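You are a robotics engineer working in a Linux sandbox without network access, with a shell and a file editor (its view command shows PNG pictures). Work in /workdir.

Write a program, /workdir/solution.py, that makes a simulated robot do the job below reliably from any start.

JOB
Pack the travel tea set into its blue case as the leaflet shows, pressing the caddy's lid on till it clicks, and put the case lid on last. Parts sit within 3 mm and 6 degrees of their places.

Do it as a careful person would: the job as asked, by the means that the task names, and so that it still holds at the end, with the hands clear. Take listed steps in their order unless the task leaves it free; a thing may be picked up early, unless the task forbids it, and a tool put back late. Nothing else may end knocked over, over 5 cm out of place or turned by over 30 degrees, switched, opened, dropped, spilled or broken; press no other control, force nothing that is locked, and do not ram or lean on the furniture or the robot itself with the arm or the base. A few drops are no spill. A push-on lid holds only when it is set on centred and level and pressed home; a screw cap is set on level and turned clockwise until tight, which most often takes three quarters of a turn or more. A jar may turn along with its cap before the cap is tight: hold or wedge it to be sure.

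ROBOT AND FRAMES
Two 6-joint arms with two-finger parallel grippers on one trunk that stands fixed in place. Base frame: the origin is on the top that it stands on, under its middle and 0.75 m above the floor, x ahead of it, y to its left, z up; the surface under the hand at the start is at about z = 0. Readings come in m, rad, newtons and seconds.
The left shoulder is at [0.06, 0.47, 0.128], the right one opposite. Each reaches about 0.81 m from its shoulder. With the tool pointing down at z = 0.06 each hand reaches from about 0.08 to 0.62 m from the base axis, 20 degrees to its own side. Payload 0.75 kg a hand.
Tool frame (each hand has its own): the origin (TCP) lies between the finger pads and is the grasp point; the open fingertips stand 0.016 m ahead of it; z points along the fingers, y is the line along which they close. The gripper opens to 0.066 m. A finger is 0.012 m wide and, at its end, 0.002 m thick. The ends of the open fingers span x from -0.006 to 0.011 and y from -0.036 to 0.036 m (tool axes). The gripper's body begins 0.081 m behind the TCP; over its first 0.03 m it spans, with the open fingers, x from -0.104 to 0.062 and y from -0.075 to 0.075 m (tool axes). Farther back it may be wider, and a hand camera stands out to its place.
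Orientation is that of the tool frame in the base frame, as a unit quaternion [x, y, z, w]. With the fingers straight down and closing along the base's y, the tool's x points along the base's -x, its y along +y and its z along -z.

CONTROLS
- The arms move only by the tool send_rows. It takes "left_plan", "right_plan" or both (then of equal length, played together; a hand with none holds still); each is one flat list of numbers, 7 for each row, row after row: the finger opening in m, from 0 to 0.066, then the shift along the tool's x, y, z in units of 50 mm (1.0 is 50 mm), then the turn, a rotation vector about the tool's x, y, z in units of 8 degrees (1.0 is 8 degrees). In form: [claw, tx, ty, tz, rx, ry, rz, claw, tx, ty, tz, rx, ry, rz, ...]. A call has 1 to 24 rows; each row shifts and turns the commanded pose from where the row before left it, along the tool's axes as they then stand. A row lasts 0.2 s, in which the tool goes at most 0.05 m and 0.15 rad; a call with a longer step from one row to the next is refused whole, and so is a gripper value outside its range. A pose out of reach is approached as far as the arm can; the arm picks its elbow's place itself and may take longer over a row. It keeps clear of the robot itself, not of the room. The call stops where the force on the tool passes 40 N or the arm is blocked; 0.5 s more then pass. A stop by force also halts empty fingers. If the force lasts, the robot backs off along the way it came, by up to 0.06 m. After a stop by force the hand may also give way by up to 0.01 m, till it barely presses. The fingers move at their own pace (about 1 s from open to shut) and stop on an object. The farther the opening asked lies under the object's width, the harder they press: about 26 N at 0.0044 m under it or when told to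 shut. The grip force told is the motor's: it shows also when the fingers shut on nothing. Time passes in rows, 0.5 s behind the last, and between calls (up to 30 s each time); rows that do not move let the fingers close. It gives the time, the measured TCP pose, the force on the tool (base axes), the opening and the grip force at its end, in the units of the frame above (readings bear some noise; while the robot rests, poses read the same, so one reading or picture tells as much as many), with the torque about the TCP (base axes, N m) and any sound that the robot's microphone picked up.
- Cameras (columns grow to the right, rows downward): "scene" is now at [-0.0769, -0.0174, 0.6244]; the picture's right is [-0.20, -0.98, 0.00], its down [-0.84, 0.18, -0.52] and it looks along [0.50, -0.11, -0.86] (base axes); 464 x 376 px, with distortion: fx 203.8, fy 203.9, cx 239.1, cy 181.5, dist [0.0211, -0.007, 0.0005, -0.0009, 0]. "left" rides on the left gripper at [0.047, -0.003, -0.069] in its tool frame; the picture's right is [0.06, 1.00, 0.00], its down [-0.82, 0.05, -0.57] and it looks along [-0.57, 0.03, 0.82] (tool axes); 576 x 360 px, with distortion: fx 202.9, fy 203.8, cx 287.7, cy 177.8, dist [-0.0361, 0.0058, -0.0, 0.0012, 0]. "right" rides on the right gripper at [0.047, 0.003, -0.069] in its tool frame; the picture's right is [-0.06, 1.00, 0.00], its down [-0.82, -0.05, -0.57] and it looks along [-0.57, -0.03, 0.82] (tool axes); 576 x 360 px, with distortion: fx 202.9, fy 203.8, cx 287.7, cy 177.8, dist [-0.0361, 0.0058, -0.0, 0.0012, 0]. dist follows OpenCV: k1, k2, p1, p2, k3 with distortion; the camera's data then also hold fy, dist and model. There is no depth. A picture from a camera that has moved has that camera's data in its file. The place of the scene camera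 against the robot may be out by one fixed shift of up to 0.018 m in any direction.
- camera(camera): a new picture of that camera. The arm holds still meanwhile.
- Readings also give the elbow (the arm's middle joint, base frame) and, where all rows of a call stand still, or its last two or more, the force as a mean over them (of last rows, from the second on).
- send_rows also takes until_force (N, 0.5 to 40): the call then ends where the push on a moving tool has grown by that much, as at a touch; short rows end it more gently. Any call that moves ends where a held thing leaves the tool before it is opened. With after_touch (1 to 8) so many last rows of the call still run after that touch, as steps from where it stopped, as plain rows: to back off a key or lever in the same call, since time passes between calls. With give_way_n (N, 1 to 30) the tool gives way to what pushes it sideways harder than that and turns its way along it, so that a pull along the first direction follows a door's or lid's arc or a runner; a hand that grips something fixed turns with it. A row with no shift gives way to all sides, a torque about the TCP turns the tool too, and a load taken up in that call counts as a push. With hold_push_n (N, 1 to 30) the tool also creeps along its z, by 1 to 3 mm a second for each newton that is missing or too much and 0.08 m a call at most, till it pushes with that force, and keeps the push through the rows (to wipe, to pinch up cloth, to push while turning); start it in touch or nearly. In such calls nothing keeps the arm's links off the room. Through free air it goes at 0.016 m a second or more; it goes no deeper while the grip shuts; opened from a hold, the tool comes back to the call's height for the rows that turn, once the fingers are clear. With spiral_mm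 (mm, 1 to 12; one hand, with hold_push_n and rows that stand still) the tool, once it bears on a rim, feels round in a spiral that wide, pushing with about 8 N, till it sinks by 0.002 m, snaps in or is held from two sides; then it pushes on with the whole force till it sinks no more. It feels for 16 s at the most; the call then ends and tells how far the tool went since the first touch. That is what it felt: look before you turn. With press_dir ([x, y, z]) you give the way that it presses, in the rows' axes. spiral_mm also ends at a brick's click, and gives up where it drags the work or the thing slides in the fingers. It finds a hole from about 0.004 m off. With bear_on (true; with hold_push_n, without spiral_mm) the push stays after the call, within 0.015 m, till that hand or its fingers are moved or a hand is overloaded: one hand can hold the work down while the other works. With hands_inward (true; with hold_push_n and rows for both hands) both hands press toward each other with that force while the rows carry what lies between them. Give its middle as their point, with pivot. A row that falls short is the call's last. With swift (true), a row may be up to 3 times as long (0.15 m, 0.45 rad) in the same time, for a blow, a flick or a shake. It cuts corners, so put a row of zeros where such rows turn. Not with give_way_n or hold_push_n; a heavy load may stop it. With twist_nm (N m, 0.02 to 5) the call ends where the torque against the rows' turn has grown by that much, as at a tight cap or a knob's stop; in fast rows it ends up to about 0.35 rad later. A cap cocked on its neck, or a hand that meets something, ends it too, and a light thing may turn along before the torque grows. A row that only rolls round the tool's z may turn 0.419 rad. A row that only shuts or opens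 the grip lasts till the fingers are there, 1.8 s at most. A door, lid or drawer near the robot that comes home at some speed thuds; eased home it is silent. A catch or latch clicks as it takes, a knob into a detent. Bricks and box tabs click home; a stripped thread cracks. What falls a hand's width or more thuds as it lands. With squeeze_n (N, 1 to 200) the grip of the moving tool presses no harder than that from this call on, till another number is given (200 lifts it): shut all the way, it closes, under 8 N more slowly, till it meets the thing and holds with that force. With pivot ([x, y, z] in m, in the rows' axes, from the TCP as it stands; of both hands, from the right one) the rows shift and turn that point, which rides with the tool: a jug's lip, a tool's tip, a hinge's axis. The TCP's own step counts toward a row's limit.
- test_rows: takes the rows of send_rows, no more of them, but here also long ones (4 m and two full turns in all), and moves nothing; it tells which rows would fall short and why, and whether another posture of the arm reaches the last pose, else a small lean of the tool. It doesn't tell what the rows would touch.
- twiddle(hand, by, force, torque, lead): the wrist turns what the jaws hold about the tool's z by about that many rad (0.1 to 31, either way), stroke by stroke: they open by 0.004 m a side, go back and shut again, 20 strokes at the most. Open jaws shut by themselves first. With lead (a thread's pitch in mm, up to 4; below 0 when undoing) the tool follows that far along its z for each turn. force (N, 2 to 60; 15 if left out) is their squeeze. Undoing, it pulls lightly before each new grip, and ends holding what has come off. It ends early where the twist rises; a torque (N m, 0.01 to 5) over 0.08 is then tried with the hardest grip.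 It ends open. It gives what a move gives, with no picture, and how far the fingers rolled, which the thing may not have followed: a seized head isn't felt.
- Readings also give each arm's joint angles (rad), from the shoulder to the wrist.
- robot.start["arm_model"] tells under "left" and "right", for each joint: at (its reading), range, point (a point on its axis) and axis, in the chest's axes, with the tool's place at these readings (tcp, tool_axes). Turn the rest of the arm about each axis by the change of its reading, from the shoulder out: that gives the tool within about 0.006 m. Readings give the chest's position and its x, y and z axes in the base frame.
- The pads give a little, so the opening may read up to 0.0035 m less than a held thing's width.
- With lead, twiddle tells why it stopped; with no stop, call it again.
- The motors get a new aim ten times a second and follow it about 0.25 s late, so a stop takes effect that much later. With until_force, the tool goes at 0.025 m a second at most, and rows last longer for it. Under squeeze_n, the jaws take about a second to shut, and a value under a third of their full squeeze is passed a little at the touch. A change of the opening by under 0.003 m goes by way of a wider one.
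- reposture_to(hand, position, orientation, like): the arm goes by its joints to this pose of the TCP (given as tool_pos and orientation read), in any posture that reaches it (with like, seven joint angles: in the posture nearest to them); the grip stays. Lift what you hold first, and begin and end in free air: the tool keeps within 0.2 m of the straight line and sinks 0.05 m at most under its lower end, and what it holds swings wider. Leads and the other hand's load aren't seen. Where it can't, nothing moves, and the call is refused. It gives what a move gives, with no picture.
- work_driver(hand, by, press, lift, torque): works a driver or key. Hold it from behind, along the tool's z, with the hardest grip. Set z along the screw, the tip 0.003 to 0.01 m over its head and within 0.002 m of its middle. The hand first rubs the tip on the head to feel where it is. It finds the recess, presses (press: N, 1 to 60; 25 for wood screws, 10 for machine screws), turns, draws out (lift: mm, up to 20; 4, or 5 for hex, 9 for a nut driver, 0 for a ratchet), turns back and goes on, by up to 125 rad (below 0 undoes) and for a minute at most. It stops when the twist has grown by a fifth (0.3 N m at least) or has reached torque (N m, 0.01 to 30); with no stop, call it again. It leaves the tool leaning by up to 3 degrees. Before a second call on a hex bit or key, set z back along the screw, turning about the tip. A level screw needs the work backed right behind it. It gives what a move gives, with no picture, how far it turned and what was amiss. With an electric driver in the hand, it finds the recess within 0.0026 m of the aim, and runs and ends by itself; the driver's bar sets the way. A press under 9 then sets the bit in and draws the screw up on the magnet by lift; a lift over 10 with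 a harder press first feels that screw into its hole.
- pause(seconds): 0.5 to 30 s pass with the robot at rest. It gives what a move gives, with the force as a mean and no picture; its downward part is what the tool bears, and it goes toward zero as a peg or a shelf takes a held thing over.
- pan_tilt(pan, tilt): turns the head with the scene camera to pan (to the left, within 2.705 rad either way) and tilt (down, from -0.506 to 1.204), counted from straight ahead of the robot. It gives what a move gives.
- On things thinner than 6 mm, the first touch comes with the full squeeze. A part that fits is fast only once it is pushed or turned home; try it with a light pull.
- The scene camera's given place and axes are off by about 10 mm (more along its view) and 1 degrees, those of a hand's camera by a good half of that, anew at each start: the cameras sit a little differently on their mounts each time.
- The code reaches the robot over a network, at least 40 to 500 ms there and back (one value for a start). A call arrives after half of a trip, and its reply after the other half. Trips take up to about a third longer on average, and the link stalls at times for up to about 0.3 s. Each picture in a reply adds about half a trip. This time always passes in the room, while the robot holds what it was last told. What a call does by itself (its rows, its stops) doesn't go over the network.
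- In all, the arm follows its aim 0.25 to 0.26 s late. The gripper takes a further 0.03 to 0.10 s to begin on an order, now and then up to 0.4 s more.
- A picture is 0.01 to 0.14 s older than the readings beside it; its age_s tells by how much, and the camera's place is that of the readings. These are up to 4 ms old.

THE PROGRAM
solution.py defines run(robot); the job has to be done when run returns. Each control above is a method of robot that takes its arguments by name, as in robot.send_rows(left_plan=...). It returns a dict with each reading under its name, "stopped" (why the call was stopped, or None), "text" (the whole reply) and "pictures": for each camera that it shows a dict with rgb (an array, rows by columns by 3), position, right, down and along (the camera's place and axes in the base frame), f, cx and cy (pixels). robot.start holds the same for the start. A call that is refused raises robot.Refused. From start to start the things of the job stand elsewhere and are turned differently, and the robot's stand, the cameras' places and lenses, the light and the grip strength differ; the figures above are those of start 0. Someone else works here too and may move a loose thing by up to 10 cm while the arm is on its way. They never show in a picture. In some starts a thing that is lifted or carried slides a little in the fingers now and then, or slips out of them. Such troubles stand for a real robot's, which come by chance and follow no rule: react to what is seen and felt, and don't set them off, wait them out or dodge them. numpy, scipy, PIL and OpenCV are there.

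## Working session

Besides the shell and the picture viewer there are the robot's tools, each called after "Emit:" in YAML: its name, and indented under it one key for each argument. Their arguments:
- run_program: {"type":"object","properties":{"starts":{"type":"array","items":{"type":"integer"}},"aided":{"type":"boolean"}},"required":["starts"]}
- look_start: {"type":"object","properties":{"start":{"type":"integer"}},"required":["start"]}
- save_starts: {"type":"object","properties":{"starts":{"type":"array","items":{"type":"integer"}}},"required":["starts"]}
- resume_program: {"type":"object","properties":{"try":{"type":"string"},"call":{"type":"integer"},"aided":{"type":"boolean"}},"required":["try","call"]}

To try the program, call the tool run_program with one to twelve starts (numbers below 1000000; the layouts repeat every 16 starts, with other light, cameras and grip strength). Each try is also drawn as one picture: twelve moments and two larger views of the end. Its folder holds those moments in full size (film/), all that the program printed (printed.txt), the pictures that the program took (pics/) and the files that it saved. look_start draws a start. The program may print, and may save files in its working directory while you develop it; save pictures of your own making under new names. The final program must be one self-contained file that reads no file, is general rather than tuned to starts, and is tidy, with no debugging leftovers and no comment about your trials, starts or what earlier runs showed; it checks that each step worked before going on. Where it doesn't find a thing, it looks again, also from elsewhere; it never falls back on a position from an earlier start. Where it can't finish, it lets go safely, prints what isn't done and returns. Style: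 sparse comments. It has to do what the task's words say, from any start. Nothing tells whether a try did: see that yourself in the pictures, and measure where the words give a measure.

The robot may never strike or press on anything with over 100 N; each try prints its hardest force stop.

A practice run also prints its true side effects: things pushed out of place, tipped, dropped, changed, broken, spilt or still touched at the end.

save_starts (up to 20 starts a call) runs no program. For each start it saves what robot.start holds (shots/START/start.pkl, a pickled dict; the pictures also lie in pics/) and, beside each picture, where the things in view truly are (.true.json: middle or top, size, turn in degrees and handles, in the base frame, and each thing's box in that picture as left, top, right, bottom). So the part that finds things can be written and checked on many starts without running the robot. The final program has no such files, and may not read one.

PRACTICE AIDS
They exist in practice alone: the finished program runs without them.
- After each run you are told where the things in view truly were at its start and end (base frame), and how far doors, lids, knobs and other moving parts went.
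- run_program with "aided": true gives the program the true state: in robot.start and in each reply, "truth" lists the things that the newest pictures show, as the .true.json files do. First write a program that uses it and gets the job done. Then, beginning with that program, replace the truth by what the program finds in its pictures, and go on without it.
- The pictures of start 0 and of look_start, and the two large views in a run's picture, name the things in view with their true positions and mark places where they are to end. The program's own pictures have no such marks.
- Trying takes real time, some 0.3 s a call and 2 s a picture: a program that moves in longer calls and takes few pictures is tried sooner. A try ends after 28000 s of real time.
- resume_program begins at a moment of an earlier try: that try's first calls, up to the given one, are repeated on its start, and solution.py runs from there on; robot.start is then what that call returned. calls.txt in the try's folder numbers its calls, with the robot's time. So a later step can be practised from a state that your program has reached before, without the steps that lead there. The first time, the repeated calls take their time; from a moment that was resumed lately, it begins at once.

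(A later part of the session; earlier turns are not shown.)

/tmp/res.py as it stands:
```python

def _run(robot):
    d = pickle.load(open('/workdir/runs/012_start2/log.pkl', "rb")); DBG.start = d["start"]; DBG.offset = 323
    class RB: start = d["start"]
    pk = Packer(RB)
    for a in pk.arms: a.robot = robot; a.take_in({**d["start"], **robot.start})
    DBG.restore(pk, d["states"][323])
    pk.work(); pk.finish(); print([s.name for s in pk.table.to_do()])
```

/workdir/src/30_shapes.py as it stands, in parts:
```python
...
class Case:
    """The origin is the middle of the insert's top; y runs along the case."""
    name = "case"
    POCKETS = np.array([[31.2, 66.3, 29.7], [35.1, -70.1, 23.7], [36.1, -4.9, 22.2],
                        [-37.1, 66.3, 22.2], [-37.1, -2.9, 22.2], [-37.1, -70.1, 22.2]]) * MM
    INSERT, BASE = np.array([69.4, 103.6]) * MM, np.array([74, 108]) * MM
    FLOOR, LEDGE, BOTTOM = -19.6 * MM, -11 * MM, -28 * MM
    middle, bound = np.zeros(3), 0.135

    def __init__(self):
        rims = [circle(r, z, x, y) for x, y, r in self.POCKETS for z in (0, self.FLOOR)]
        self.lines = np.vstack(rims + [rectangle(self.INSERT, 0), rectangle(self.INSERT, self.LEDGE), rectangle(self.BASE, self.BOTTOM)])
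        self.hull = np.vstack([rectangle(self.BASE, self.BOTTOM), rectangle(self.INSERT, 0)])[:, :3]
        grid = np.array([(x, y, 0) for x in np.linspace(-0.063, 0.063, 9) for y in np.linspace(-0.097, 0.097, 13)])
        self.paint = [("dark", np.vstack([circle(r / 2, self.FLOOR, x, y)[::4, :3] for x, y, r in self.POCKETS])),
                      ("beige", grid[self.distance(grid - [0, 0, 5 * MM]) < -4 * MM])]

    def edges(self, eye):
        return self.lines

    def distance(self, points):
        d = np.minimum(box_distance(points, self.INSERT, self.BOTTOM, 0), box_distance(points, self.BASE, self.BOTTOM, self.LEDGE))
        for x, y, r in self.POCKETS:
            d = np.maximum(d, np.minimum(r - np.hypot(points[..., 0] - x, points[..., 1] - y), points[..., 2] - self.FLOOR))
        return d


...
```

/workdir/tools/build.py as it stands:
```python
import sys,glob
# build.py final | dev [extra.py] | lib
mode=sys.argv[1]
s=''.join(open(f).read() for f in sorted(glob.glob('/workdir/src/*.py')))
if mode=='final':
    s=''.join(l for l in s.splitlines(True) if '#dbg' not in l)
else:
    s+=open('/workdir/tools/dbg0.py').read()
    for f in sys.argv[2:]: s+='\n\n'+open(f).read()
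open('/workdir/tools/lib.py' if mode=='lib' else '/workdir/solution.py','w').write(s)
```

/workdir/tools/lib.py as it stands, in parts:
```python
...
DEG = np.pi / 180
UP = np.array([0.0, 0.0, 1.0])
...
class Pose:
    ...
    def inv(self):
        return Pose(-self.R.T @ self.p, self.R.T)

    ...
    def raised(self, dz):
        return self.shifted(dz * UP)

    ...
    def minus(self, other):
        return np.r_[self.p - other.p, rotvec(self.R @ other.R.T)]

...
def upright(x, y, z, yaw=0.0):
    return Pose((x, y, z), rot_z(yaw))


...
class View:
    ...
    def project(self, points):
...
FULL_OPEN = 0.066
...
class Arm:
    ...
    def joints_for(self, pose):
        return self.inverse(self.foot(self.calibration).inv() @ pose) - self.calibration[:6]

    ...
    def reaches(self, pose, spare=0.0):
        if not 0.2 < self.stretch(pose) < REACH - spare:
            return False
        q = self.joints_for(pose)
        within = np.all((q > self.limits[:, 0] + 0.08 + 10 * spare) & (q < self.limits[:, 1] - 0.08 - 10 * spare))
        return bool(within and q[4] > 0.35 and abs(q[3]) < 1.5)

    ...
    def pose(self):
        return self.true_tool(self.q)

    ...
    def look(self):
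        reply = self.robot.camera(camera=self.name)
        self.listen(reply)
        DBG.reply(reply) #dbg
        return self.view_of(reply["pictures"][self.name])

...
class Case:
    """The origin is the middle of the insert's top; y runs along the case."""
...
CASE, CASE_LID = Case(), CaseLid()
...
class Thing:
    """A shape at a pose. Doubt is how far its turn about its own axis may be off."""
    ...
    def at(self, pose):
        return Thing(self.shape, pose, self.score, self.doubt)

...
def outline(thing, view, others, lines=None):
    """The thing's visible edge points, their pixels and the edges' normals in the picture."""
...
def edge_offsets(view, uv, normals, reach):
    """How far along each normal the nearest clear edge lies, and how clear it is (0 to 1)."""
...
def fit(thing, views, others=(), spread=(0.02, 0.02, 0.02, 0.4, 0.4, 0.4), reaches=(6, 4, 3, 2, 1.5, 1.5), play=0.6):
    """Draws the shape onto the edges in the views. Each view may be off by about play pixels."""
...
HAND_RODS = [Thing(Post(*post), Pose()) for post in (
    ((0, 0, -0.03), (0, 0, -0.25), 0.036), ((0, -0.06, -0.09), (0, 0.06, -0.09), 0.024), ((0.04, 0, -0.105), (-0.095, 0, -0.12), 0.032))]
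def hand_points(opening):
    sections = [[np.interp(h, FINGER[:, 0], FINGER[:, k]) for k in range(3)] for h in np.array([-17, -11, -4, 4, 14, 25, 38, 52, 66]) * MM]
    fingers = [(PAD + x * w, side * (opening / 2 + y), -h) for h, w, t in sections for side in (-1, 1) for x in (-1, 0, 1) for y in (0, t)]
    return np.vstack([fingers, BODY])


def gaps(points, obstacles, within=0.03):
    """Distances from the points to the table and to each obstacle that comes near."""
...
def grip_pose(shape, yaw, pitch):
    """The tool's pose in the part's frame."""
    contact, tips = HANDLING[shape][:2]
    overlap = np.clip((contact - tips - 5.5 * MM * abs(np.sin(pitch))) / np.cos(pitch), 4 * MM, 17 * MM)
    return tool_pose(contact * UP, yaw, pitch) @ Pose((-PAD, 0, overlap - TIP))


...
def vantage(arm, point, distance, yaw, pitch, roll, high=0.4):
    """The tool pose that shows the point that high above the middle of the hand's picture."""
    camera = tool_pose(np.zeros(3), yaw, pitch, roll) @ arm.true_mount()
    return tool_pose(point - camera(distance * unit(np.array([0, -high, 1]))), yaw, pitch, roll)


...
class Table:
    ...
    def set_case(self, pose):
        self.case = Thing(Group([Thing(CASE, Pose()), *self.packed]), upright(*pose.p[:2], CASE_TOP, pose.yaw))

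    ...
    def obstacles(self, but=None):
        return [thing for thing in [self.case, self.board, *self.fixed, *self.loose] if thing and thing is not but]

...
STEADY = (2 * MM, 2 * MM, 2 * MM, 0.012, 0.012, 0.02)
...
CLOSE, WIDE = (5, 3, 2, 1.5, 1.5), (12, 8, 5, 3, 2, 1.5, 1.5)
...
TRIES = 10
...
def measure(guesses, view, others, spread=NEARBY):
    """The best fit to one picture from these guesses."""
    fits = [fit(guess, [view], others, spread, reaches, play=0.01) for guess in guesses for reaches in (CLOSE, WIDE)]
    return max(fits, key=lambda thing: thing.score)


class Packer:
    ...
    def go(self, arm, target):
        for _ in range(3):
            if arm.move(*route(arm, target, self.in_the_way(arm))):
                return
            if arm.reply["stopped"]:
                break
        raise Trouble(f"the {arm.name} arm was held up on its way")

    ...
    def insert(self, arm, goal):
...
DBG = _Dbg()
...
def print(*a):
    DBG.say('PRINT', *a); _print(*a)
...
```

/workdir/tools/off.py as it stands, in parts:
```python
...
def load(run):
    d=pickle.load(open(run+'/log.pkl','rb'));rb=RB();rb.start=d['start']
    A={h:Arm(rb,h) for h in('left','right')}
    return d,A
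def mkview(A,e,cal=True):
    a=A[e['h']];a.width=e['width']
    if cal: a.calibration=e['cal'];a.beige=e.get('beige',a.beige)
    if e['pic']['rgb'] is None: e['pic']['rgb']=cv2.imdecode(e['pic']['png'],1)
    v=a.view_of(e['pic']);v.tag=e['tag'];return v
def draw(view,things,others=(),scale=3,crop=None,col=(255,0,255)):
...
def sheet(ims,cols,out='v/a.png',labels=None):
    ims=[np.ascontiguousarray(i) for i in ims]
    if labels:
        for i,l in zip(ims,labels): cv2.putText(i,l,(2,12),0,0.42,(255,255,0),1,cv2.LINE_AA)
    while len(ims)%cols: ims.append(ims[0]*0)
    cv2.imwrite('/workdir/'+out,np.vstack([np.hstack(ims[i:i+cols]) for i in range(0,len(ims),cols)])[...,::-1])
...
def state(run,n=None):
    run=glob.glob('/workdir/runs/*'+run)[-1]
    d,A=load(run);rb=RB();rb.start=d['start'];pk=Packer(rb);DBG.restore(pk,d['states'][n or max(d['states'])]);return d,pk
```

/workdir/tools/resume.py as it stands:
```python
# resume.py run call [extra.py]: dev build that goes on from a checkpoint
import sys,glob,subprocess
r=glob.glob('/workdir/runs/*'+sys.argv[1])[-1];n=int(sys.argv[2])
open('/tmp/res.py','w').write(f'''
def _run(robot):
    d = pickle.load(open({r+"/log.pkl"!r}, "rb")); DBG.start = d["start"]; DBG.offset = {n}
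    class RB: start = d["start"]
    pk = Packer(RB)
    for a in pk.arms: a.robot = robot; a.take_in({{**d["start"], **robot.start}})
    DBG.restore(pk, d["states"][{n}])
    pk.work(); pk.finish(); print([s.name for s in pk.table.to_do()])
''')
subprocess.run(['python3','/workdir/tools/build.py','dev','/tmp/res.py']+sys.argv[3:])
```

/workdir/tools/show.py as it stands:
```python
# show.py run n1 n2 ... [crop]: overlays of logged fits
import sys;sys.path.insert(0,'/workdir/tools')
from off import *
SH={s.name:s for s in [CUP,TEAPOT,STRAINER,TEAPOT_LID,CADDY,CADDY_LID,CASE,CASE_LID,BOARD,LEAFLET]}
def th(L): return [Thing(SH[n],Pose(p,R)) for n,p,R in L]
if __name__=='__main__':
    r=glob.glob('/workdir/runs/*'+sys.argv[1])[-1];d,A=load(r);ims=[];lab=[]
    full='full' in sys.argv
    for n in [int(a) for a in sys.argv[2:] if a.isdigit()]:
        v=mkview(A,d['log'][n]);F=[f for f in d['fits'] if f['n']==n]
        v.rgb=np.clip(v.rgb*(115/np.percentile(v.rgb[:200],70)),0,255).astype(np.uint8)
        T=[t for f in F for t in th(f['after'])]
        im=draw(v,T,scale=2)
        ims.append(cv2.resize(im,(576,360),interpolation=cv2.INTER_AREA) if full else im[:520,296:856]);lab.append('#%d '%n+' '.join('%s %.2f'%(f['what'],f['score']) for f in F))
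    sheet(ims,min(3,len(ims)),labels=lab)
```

View /workdir/v/a.png

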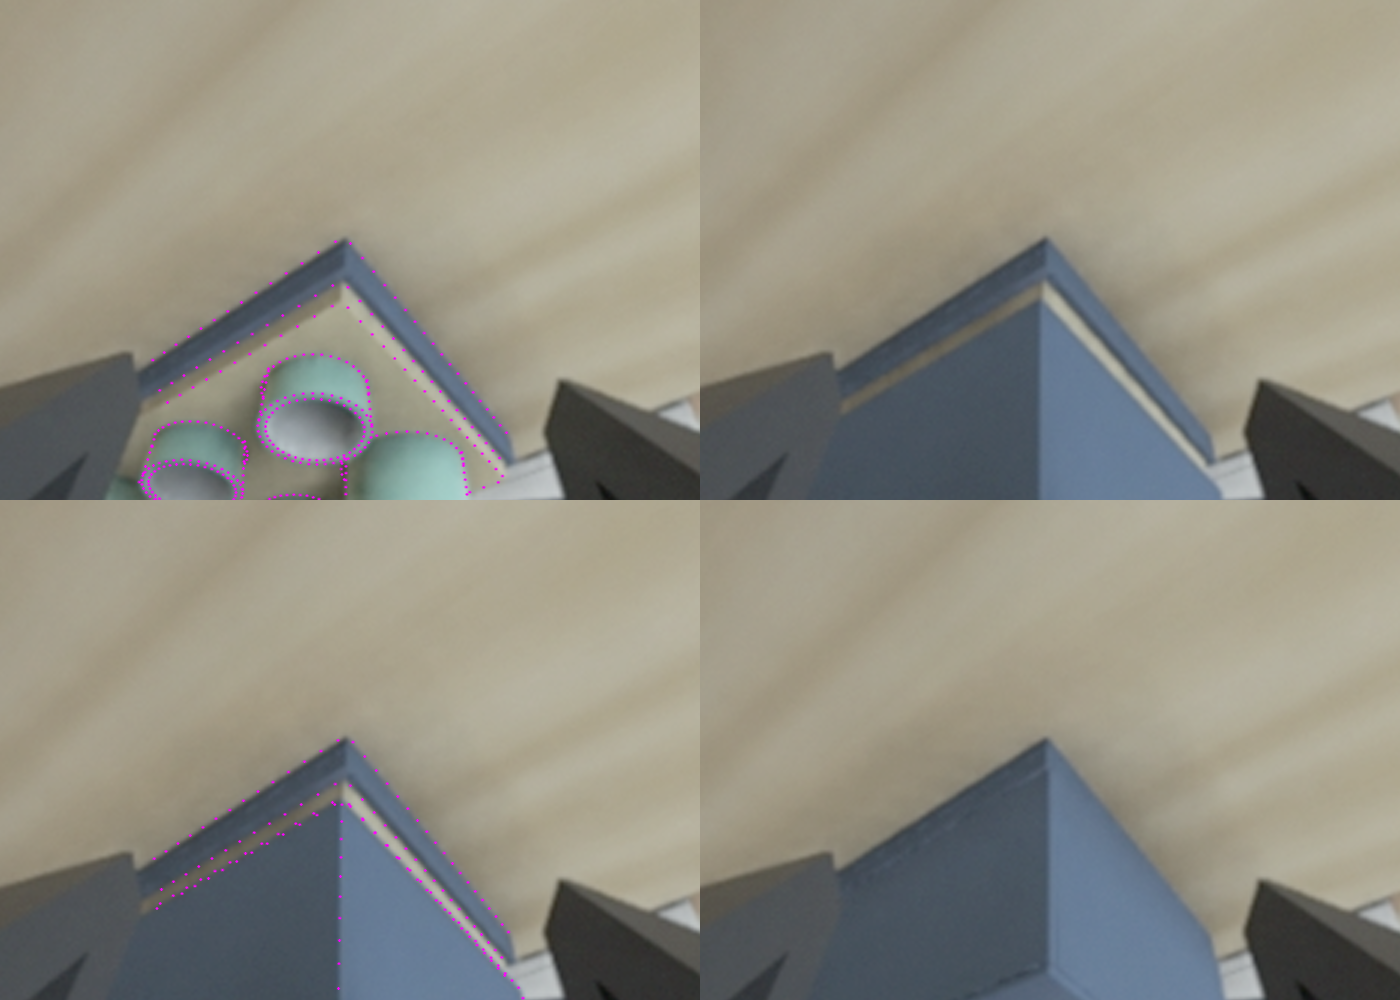

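```bash
cd /workdir && cat > /tmp/r.py <<'E'
import sys;sys.path.insert(0,'/workdir/tools')
from off import *
d,pk=state('012_start2',323);T=pk.table;R,L=pk.arms
T.loose=[]
for y0 in (-0.09,0.01):
  T.set_case(upright(0.35,y0,0))
  for hold,w in ((R,L),(L,R)):
    lid=Thing(CASE_LID,T.case.pose.raised(0.005));lid2=lid.at(lid.pose.raised(0.08))
    hands=[l.pose@grip_pose(CASE_LID,a*DEG,p*DEG) for l in (lid,lid2) for a in (90,-90) for p in (-18,0)]
    obs=T.obstacles()+[lid,lid2]+[r.at(h) for r in HAND_RODS for h in hands]
    corner=T.case.pose(np.r_[Case.INSERT*[-1,-w.side],0])
    print(y0,w.name)
    for yaw in (10,25,40,55,90,105):
      row=[]
      for pitch,high,dist in ((25,0,0.22),(35,0.1,0.22),(35,0,0.25),(45,0.2,0.22),(45,0.15,0.26)):
            t=vantage(w,corner,dist,yaw*DEG*w.side,pitch*DEG,0,high)
            q=w.joints_for(t)/DEG
            row.append('%s q3 %4.0f q4 %2.0f g%3.0f'%('Y' if w.reaches(t) else 'n',q[3],q[4],1000*gaps(t(hand_points(FULL_OPEN)),obs,0.06).min()))
      print(' %3d'%yaw,' | '.join(row))
E
python3 /tmp/r.py
```

```text
-0.09 left
  10 Y q3  -26 q4 64 g 42 | Y q3  -38 q4 64 g 18 | Y q3  -38 q4 65 g  2 | Y q3  -49 q4 66 g  6 | Y q3  -47 q4 70 g  4
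  25 Y q3  -26 q4 54 g 55 | Y q3  -41 q4 51 g 64 | Y q3  -42 q4 52 g 39 | Y q3  -56 q4 51 g 54 | Y q3  -55 q4 55 g 35
  40 Y q3  -22 q4 44 g 55 | Y q3  -40 q4 37 g 68 | Y q3  -44 q4 37 g 58 | Y q3  -64 q4 35 g 68 | Y q3  -63 q4 39 g 70
  55 Y q3  -10 q4 37 g 55 | Y q3  -24 q4 24 g 68 | Y q3  -31 q4 23 g 58 | n q3  -65 q4 15 g 67 | n q3  -65 q4 18 g 70
  90 Y q3   25 q4 44 g 23 | Y q3   43 q4 37 g 39 | Y q3   46 q4 38 g 57 | Y q3   66 q4 36 g 61 | Y q3   65 q4 40 g 69
 105 Y q3   29 q4 54 g  9 | Y q3   43 q4 51 g 20 | Y q3   45 q4 52 g 50 | Y q3   59 q4 52 g 42 | Y q3   57 q4 56 g 69
-0.09 right
  10 Y q3  -27 q4 57 g 57 | Y q3  -39 q4 58 g 70 | Y q3  -38 q4 61 g 65 | Y q3  -50 q4 62 g 69 | Y q3  -46 q4 69 g 78
  25 Y q3  -25 q4 50 g 57 | Y q3  -40 q4 49 g 70 | Y q3  -41 q4 54 g 61 | Y q3  -56 q4 52 g 69 | Y q3  -51 q4 62 g 55
  40 Y q3  -15 q4 43 g 57 | n q3  -31 q4 37 g 63 | n q3  -35 q4 44 g 32 | n q3  -54 q4 36 g 45 | n q3  -50 q4 53 g 17
  55 Y q3    6 q4 40 g 57 | n q3   10 q4 30 g 57 | n q3   10 q4 35 g 21 | n q3   23 q4 19 g 38 | n q3   22 q4 34 g  4
  90 Y q3   32 q4 55 g 29 | Y q3   45 q4 57 g 44 | Y q3   44 q4 60 g 60 | Y q3   56 q4 61 g 65 | Y q3   52 q4 68 g 70
 105 Y q3   31 q4 62 g 15 | Y q3   42 q4 65 g 26 | Y q3   40 q4 68 g 54 | Y q3   50 q4 70 g 46 | Y q3   46 q4 75 g 71
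0.01 left
  10 Y q3  -28 q4 58 g 56 | Y q3  -40 q4 59 g 68 | Y q3  -40 q4 61 g 62 | Y q3  -51 q4 62 g 68 | Y q3  -48 q4 67 g 63
  25 Y q3  -27 q4 49 g 55 | Y q3  -43 q4 47 g 68 | Y q3  -44 q4 50 g 58 | Y q3  -59 q4 50 g 68 | Y q3  -55 q4 56 g 70
  40 Y q3  -21 q4 41 g 55 | Y q3  -39 q4 34 g 68 | Y q3  -43 q4 37 g 58 | Y q3  -65 q4 33 g 67 | Y q3  -61 q4 42 g 70
  55 Y q3   -4 q4 35 g 55 | Y q3  -12 q4 22 g 67 | n q3  -16 q4 23 g 58 | n q3  -42 q4 10 g 67 | n q3  -36 q4 17 g 62
  90 Y q3   29 q4 47 g 23 | Y q3   46 q4 45 g 39 | Y q3   47 q4 48 g 60 | Y q3   63 q4 48 g 61 | Y q3   59 q4 54 g 73
 105 Y q3   31 q4 57 g  9 | Y q3   44 q4 57 g 20 | Y q3   43 q4 59 g 50 | Y q3   55 q4 61 g 42 | Y q3   52 q4 66 g 69
0.01 right
  10 Y q3  -26 q4 60 g 57 | Y q3  -38 q4 60 g 70 | Y q3  -38 q4 62 g 46 | Y q3  -50 q4 63 g 63 | Y q3  -47 q4 68 g 38
  25 Y q3  -25 q4 50 g 57 | Y q3  -41 q4 48 g 70 | Y q3  -42 q4 50 g 60 | Y q3  -57 q4 50 g 69 | Y q3  -54 q4 56 g 73
  40 Y q3  -20 q4 41 g 57 | Y q3  -39 q4 35 g 70 | Y q3  -42 q4 37 g 60 | Y q3  -64 q4 34 g 69 | Y q3  -60 q4 41 g 72
  55 Y q3   -5 q4 35 g 57 | Y q3  -16 q4 23 g 70 | Y q3  -21 q4 23 g 60 | n q3  -53 q4 12 g 69 | n q3  -47 q4 18 g 72
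  90 Y q3   30 q4 47 g 29 | Y q3   47 q4 43 g 44 | Y q3   48 q4 46 g 59 | Y q3   65 q4 45 g 65 | Y q3   62 q4 52 g 71
 105 Y q3   32 q4 56 g 15 | Y q3   45 q4 56 g 26 | Y q3   45 q4 58 g 54 | Y q3   57 q4 59 g 46 | Y q3   54 q4 64 g 71
```

```bash
cd /workdir && sed -i 's/FLOOR, LEDGE, BOTTOM = -19.6 \* MM, -11 \* MM, -28 \* MM/FLOOR, LEDGE, BOTTOM = -19.6 * MM, -10 * MM, -28 * MM/' src/30_shapes.py && cat > /tmp/x.py <<'E'
VANT=[(25,35,0.1,0.22),(25,25,0,0.22),(25,45,0.2,0.22),(40,35,0.1,0.22),(40,25,0,0.22),(90,35,0.1,0.22),(30,35,0.05,0.19)]
def tour(pk,tag):
    w=pk.watcher;home=w.pose;DBG.tag=tag
    corner=pk.table.case.pose(np.r_[Case.INSERT*[-1,-w.side],0])
    for yaw,pitch,high,dist in VANT:
        pk.go(w,vantage(w,corner,dist,yaw*DEG*w.side,pitch*DEG,0,high));w.look()
    pk.go(w,home);DBG.tag=''
_aim=Packer.aim;_pw=Packer.post_watcher;_insp=Packer.inspect
def aim(s,arm,goal):
    DBG.k=getattr(DBG,'k',0)+1
    if DBG.k==3: tour(s,'hover')
    return _aim(s,arm,goal)
def pw(s,arm): _pw(s,arm);tour(s,'bare')
def insp(s,*a):
    tour(s,'seated');return _insp(s,*a)
Packer.aim=aim;Packer.post_watcher=pw;Packer.inspect=insp;TRIES=1
E
python3 tools/resume.py 012_start2 323 /tmp/x.py
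```

```text
(no output)
```

Emit:
resume_program:
  try: "012_start2"
  call: 323
  aided: true

```text
start 2: the program ran to its end; ended at 719 s after 106 calls; force stops 0; side effects: none; picture: runs/014_start2/film.png
truly, at the start (base frame, m): green tea cup middle [0.164, 0.033, 0.029], turned 93.0 degrees; green tea cup middle [0.145, -0.218, 0.026], turned -97.0 degrees; green tea cup middle [0.165, -0.127, 0.029], turned -168.0 degrees; green tea cup middle [0.3, 0.125, 0.029], turned -90.0 degrees; green travel teapot middle [0.385, 0.216, 0.037], turned -176.0 degrees; steel tea strainer middle [0.385, 0.125, 0.033], turned -90.0 degrees; green teapot lid middle [0.216, 0.175, 0.023], turned 135.0 degrees; red tea caddy middle [0.227, 0.062, 0.04], turned 105.0 degrees; blue case lid middle [0.3, -0.28, 0.069], turned 0.0 degrees; gold caddy lid middle [0.105, 0.153, 0.008], turned 119.0 degrees; tea set case middle [0.35, -0.04, 0.023], turned -90.0 degrees; tea set work board middle [0.3, -0.07, 0.005], turned -90.0 degrees; wooden bead middle [0.243, 0.28, 0.021], turned 10.0 degrees; wooden bead middle [0.251, 0.293, 0.021], turned 135.0 degrees; wooden bead middle [0.229, 0.287, 0.021], turned -14.0 degrees; wooden bead middle [0.257, 0.307, 0.021], turned -100.0 degrees
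truly, at the end (base frame, m): blue case lid middle [0.351, -0.038, 0.087], turned 89.0 degrees; case lid middle [0.234, 0.331, 0.029], turned to -0.0 degrees (shut 0.0, open 170.0); bead case middle [0.234, 0.331, 0.021], turned -117.0 degrees; upper notebook cover middle [0.287, 0.363, 0.014], turned to -0.0 degrees (shut 0.0, open 178.0); notebook middle [0.287, 0.363, 0.01], turned -72.0 degrees; lower notebook cover middle [0.286, 0.361, 0.007], turned to -0.0 degrees (shut 0.0, open 178.0); notebook middle [0.286, 0.361, 0.003], turned -73.0 degrees; scribble pad middle [0.245, -0.5, 0.004], turned -98.0 degrees; tissue roll middle [0.409, 0.482, 0.05], turned -82.0 degrees; marker cap middle [0.484, 0.414, 0.06], turned -168.0 degrees; marker cap middle [0.5, 0.42, 0.05], turned -160.0 degrees; blue jumbo whiteboard marker middle [0.489, 0.366, 0.043], turned -168.0 degrees; plastic spatula middle [0.479, 0.357, 0.033], turned -149.0 degrees; marker cap middle [0.479, 0.351, 0.017], turned -87.0 degrees; marker cap middle [0.481, 0.37, 0.013], turned -89.0 degrees; blue pocket whiteboard marker middle [0.505, 0.378, 0.039], turned -160.0 degrees
truly, parts that move: case lid turns from 0 (shut) to 170 (open) degrees: -0 at the start, -0 to -0 on the way, -0 at the end; upper notebook cover turns from 0 (shut) to 178 (open) degrees: -0 at the start, -0 to -0 on the way, -0 at the end; lower notebook cover turns from 0 (shut) to 178 (open) degrees: -0 at the start, -0 to -0 on the way, -0 at the end
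[]
real 287 s, cpu 5 s, 37 pictures, 69 calls, t=719
```

```bash
cd /workdir && sed -n '/grasp/,$p' runs/014_start2/debug.txt | grep -v " down " | cut -c1-150; cat > /tmp/r.py <<'E'
import sys;sys.path.insert(0,'/workdir/tools')
from show import *
d,A=load('runs/014_start2');ims=[]
N=[i for i,e in enumerate(d['log']) if e['tag']=='hover']
for n in [N[k] for k in (0,1,2,3,5,6)]:
    v=mkview(A,d['log'][n]);ims.append((255*(v.rgb/255.)**0.6).astype(np.uint8))
sheet(ims,2)
E
python3 /tmp/r.py
```

```text
 606   grasp error [-1.4  0.9 -2.4] width 8.20 32.70
 608   #11 hand case lid s=0.56 n=24 [-0.1  0.1  0.3] [ 0.3 -0.5  0.1] [ 1.3 -0.1 -2.5]
 613   #12 hand case lid s=0.58 n=23 [-0.2  0.3  0.0] [-0.3 -0.0  0.4] [ 0.7  0.1 -2.4]
 613   #13 watch case lid s=0.56 n=66 [ 0.6 -0.0  0.9] [0.0 0.0 0.1]
 613   #13 case case s=0.47 n=271 [2.2 1.3 0.5] [ 0.0  0.1 -0.2]
 631   #14 hand case lid s=0.56 n=22 [-0.1  0.3 -0.1] [-0.2  0.1  0.2] [ 0.1  0.1 -2.2]
 631   #15 watch case lid s=0.36 n=65 [ 0.9 -0.7  0.2] [ 0.8 -0.4 -0.1]
 631   #15 case case s=0.76 n=78 [1.9 1.9 1.2] [ 0.3  0.2 -0.3]
 638   hover error [-0.7 -1.5 -2.4 -0.4  0.3  0.2]
 660   #23 hand case lid s=0.58 n=23 [0.0 0.3 0.0] [ 0.2 -0.0  0.0] [-0.0  0.1 -2.2]
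 660   #24 watch case lid s=0.44 n=80 [ 1.0 -1.3  0.4] [ 0.5 -0.3  0.0]
 660   #24 case case s=0.74 n=70 [2.2 1.5 0.4] [ 0.1  0.2 -0.2]
 666   hover error [-1.1  0.1 -0.1  0.2  0.1 -0.1]
 670   left 9.67
 671   #25 hand case lid s=0.53 n=21 [0.7 0.8 0.1] [ 0.5 -0.8  0.0] [-0.3  0.2 -2.2]
 671   #26 watch case lid s=0.42 n=77 [ 0.6 -1.0  0.8] [ 0.6 -0.2 -0.1]
 671   #26 case case s=0.66 n=66 [2.0 1.7 1.1] [ 0.4 -0.0 -0.2]
 677   hover error [ 1.1 -0.2 -1.6 -0.2 -0.0 -0.0]
 677   #27 hand case lid s=0.56 n=22 [-0.0 -0.3 -0.1] [-0.1 -0.0  0.1] [-0.1  0.2 -2.1]
 677   #28 watch case lid s=0.43 n=79 [ 0.9 -1.1  0.4] [ 0.6 -0.3 -0.1]
 677   #28 case case s=0.66 n=57 [2.6 1.5 0.2] [-0.0 -0.0 -0.2]
 677   hover error [ 0.0 -0.5 -1.4  0.2 -0.1  0.2]
 684   left 0.00
 712   #29 set case lid s=0.47 n=81 [ 2.2 -1.8 -0.7] [ 1.3 -0.5  0.2]
 712   #29 case case s=0.69 n=28 [2.4 1.6 0.6] [ 0.1  0.1 -0.2]
 712   seated [ 2.3  0.1 -1.5] 1.07 0.00
 719 PRINT []
 719 PRINT real 287 s, cpu 5 s, 37 pictures, 69 calls, t=719
```

View /workdir/v/a.png

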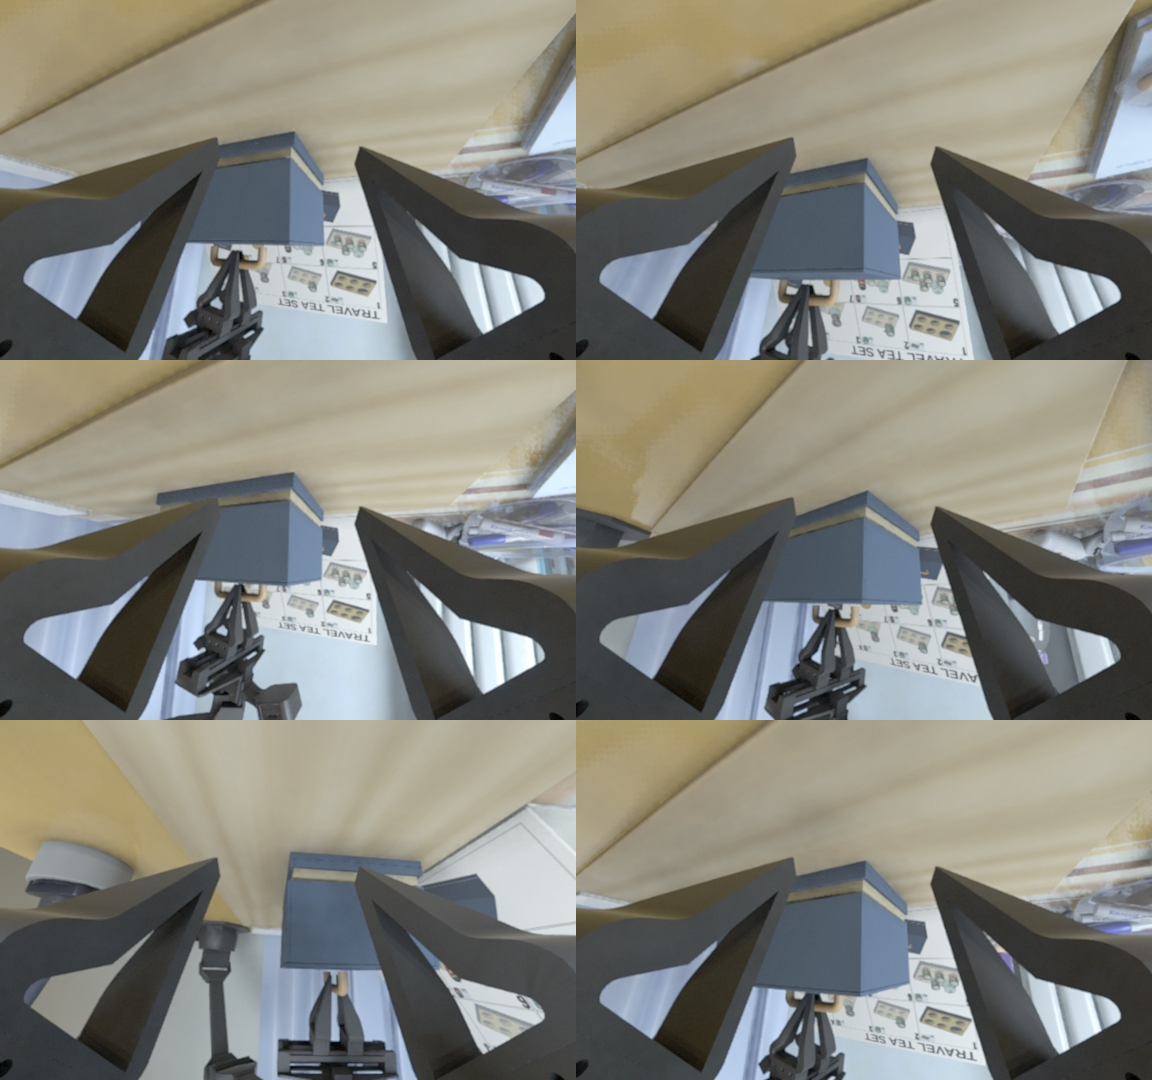

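```bash
cd /workdir && cat > /tmp/r.py <<'E'
import sys;sys.path.insert(0,'/workdir/tools')
from show import *
np.set_printoptions(precision=2)
d,A=load('runs/014_start2');_,pk=state('012_start2',323);case=pk.table.case
V={t:[mkview(A,e) for e in d['log'] if e['tag']==t] for t in ('bare','hover','seated')}
K=[1000]*3+[1/DEG]*3
C=[measure([case],v,(),STEADY) for v in V['bare']]
ref=upright(*np.mean([c.pose.p for c in C],0)[:2],0.037,np.mean([c.pose.yaw for c in C]));case=case.at(ref)
for c in C: print('bare %.2f'%c.score,c.pose.minus(ref)*K)
import copy
for t,z in (('hover',0.004),('seated',-0.01)):
    W=[copy.copy(v) for v in V[t]]
    for w,c in zip(W,C): w.pose=ref@c.pose.inv()@w.pose
    lid=fit(Thing(CASE_LID,ref.raised(z)),W,[case],STEADY,WIDE,play=0.3);print(t,'ref %.2f'%lid.score,lid.pose.minus(ref)*K)
    # residuals by edge
    E=CASE_LID.lines;names={'bottom':np.abs(E[:,2])<1e-6,'top':np.abs(E[:,2]-CASE_LID.TOP)<1e-6,'post':np.abs(E[:,5])>0.9}
    for nm,m in names.items():
        out=[]
        for w in W:
            P,uv,n=outline(lid,w,[case],lambda eye:E[m]);o,c=edge_offsets(w,uv,n,2)
            mid=w.project(lid.middle-0.012*UP);sg=np.sign(((uv-mid)*n).sum(1));out.append('%5.2f(%.1f)'%(np.sum(o*sg*c)/c.sum(),c.mean()))
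        print('   ',nm,*out)
    for v,w in zip(V[t],W):
        l=measure([lid],v,[case],STEADY);c=fit(case,[v],[l],STEADY,CLOSE,play=0.01);l2=measure([lid],w,[case],STEADY)
        print('  both %.2f %.2f'%(l.score,c.score),(c.pose.inv()@l.pose).minus(ref.inv()@lid.pose)*K,' pre',l2.pose.minus(lid.pose)*K)
    if t=='hover':
        ims=[]
        for k in (2,3):
            w=W[k];w.rgb=(255*(w.rgb/255.)**0.6).astype(np.uint8);im=draw(w,[lid,case],scale=6)
            u=w.project(ref([-0.074,0.108,0]))*6;ims.append(im[int(u[1])-250:int(u[1])+650,int(u[0])-400:int(u[0])+350])
        sheet(ims,2)
E
python3 /tmp/r.py
```

```text
bare 0.46 [-0.07  0.41  1.24  0.14  0.05  0.22]
bare 0.45 [-0.36  0.30  1.10  0.09  0.14  0.04]
bare 0.48 [ 0.43 -0.22  1.26 -0.05  0.05  0.10]
bare 0.45 [ 0.39 -0.40  1.06  0.01  0.03 -0.09]
bare 0.44 [ 0.26 -0.34  0.74 -0.12  0.01 -0.26]
bare 0.49 [-0.41  0.02  1.18  0.11 -0.04 -0.04]
bare 0.45 [-0.24  0.23  1.17  0.02  0.14  0.04]
hover ref 0.36 [-2.38 -1.05  4.54 -0.42  0.48  0.21]
    bottom -0.01(0.9)  0.11(1.0)  0.14(0.9)  0.38(1.0) -0.12(1.0) -0.36(1.0)  0.84(0.9)
    top  0.02(0.9)  0.29(0.9)  0.30(0.9)  1.00(0.9)  0.61(0.8)  1.24(0.6) -0.40(0.9)
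    post -0.32(1.0) -0.04(0.9) -0.02(0.9)  0.18(1.0)  0.07(0.9)  0.34(1.0)  0.20(0.9)
  both 0.42 0.74 [-1.50 -0.49 -0.71  0.24  0.28 -0.27]  pre [-0.98 -0.43 -1.08  0.40  0.15 -0.29]
  both 0.43 0.76 [-1.52 -0.46  0.38 -0.08  0.01 -0.31]  pre [-0.56 -0.28  0.08 -0.04 -0.18 -0.17]
  both 0.43 0.78 [-1.93  0.11 -1.31  0.42  0.69 -0.36]  pre [ 1.57 -0.50 -0.57  0.30  0.73  0.00]
  both 0.49 0.77 [-4.87  1.70  1.47 -0.48  0.67 -0.69]  pre [-4.35  2.02  1.62 -0.21  0.51 -0.37]
  both 0.48 0.78 [-1.65  0.29  0.64 -0.40  0.24 -0.49]  pre [-1.09  0.67  0.98 -0.02  0.03 -0.02]
  both 0.52 0.72 [ 0.14 -0.30 -0.39 -1.18 -0.44  1.25]  pre [ 0.34  1.39  1.49  0.00 -0.01  1.05]
  both 0.41 0.78 [-1.66  0.66 -1.70  0.49  0.43 -0.39]  pre [-0.90  0.63 -1.87  0.61  0.24 -0.23]
seated ref 0.38 [ -0.18   2.36 -11.35   1.02  -0.12   0.07]
    bottom  0.08(0.2)  0.05(0.3)  0.29(0.2)  0.57(0.1)  0.18(0.2)  0.64(0.8)  0.49(0.2)
    top  0.53(0.8)  0.42(0.8)  0.56(0.9)  1.02(0.9)  1.17(0.9)  1.39(0.5)  0.15(0.9)
    post -0.21(0.9) -0.17(0.9)  0.12(1.0)  0.21(0.9)  0.06(0.9) -0.79(0.8)  0.09(1.0)
  both 0.44 0.68 [ 1.06 -0.71  0.41 -0.05 -0.15  0.10]  pre [ 1.66 -1.13  0.17 -0.18 -0.10 -0.22]
  both 0.40 0.69 [ 1.74 -0.91  0.29 -0.13 -0.24  0.03]  pre [ 2.25 -0.90 -0.25 -0.12 -0.24  0.00]
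  both 0.42 0.74 [ 0.54 -0.69  0.21  0.02 -0.29 -0.09]  pre [ 1.38 -0.42  0.26 -0.02 -0.15 -0.14]
  both 0.35 0.73 [ 1.90 -1.29  0.76 -0.28 -0.31  0.12]  pre [ 2.75 -1.11  0.85 -0.30 -0.18  0.29]
  both 0.36 0.72 [ 2.04 -1.33  0.35 -0.19 -0.15  0.16]  pre [ 2.88 -1.22  0.53 -0.08 -0.03  0.45]
  both 0.51 0.70 [-1.43 -1.57  0.14 -1.48  0.17  1.42]  pre [-1.40 -1.97 -0.37 -1.38  0.09  1.43]
  both 0.43 0.67 [-0.27 -0.21  0.06 -0.13  0.18  0.08]  pre [ 0.71 -0.28 -0.06 -0.04  0.28 -0.01]
```

View /workdir/v/a.png

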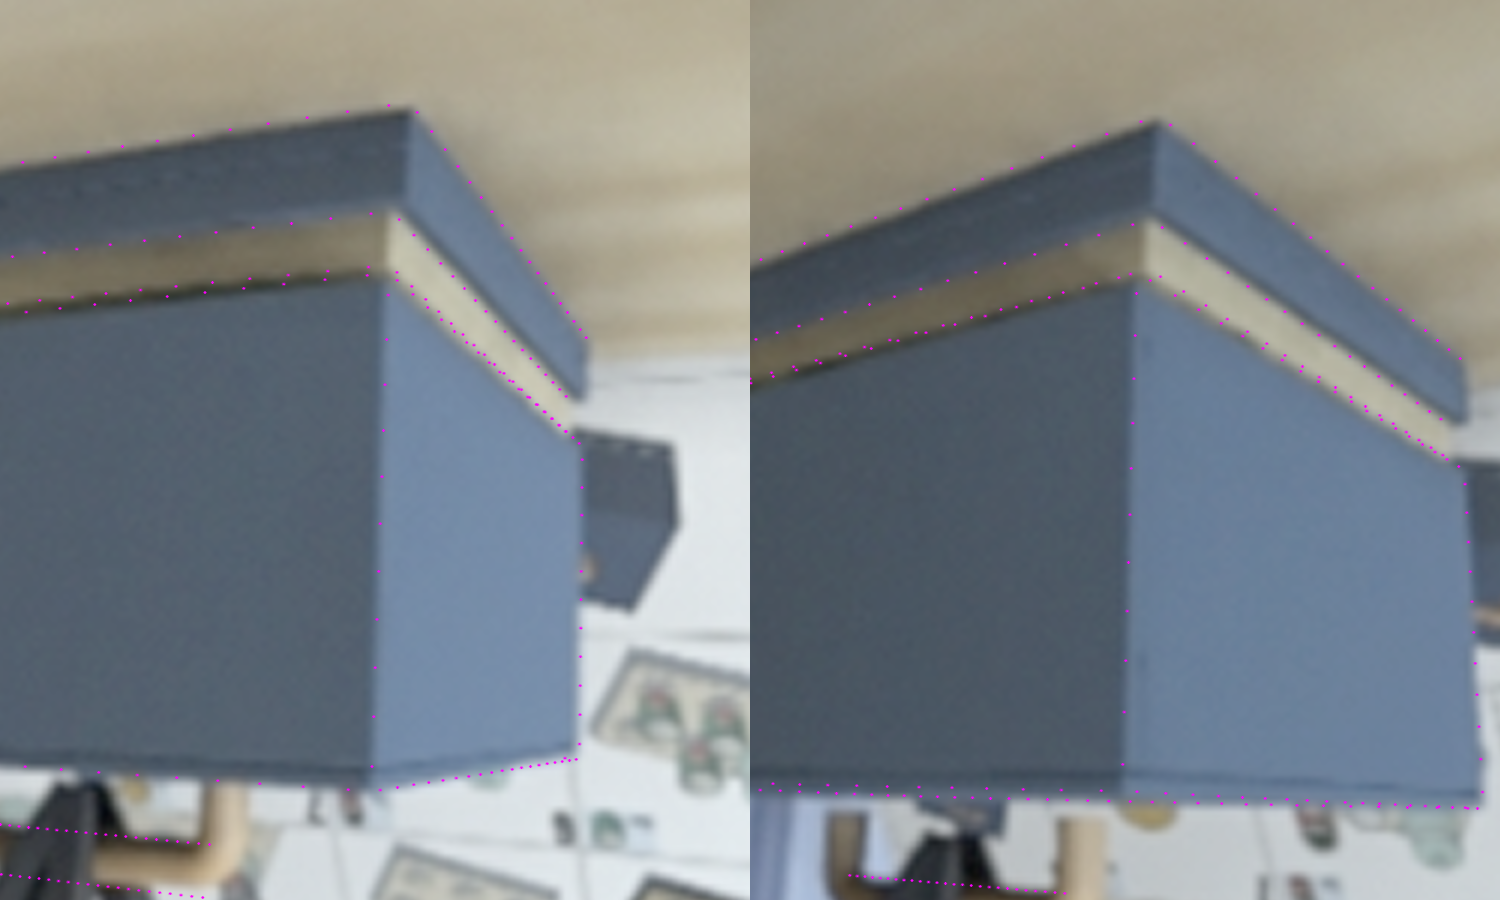

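```bash
cd /workdir && cat > /tmp/r.py <<'E'
import sys;sys.path.insert(0,'/workdir/tools')
from show import *
d,A=load('runs/014_start2');ims=[]
for n in (10,12):
    v=mkview(A,d['log'][n]);F=[f for f in d['fits'] if f['n']==n]
    v.rgb=(255*(v.rgb/255.)**0.6).astype(np.uint8)
    ims.append(draw(v,[t for f in F for t in th(f['after'])],scale=2)[:,226:926])
N=[i for i,e in enumerate(d['log']) if e['tag']=='seated']
for n in (N[2],N[5]):
    v=mkview(A,d['log'][n]);v.rgb=(255*(v.rgb/255.)**0.6).astype(np.uint8)
    _,pk=state('012_start2',323);u=v.project(pk.table.case.pose([0,0,0.09]))
    ims.append(cv2.resize(cv2.getRectSubPix(v.rgb,(100,50),tuple(map(float,u))),(700,350),interpolation=cv2.INTER_CUBIC))
cv2.imwrite('v/a.png',np.vstack([np.hstack(ims[:2]),np.hstack(ims[2:])])[...,::-1])
E
python3 /tmp/r.py
```

```text
(no output)
```

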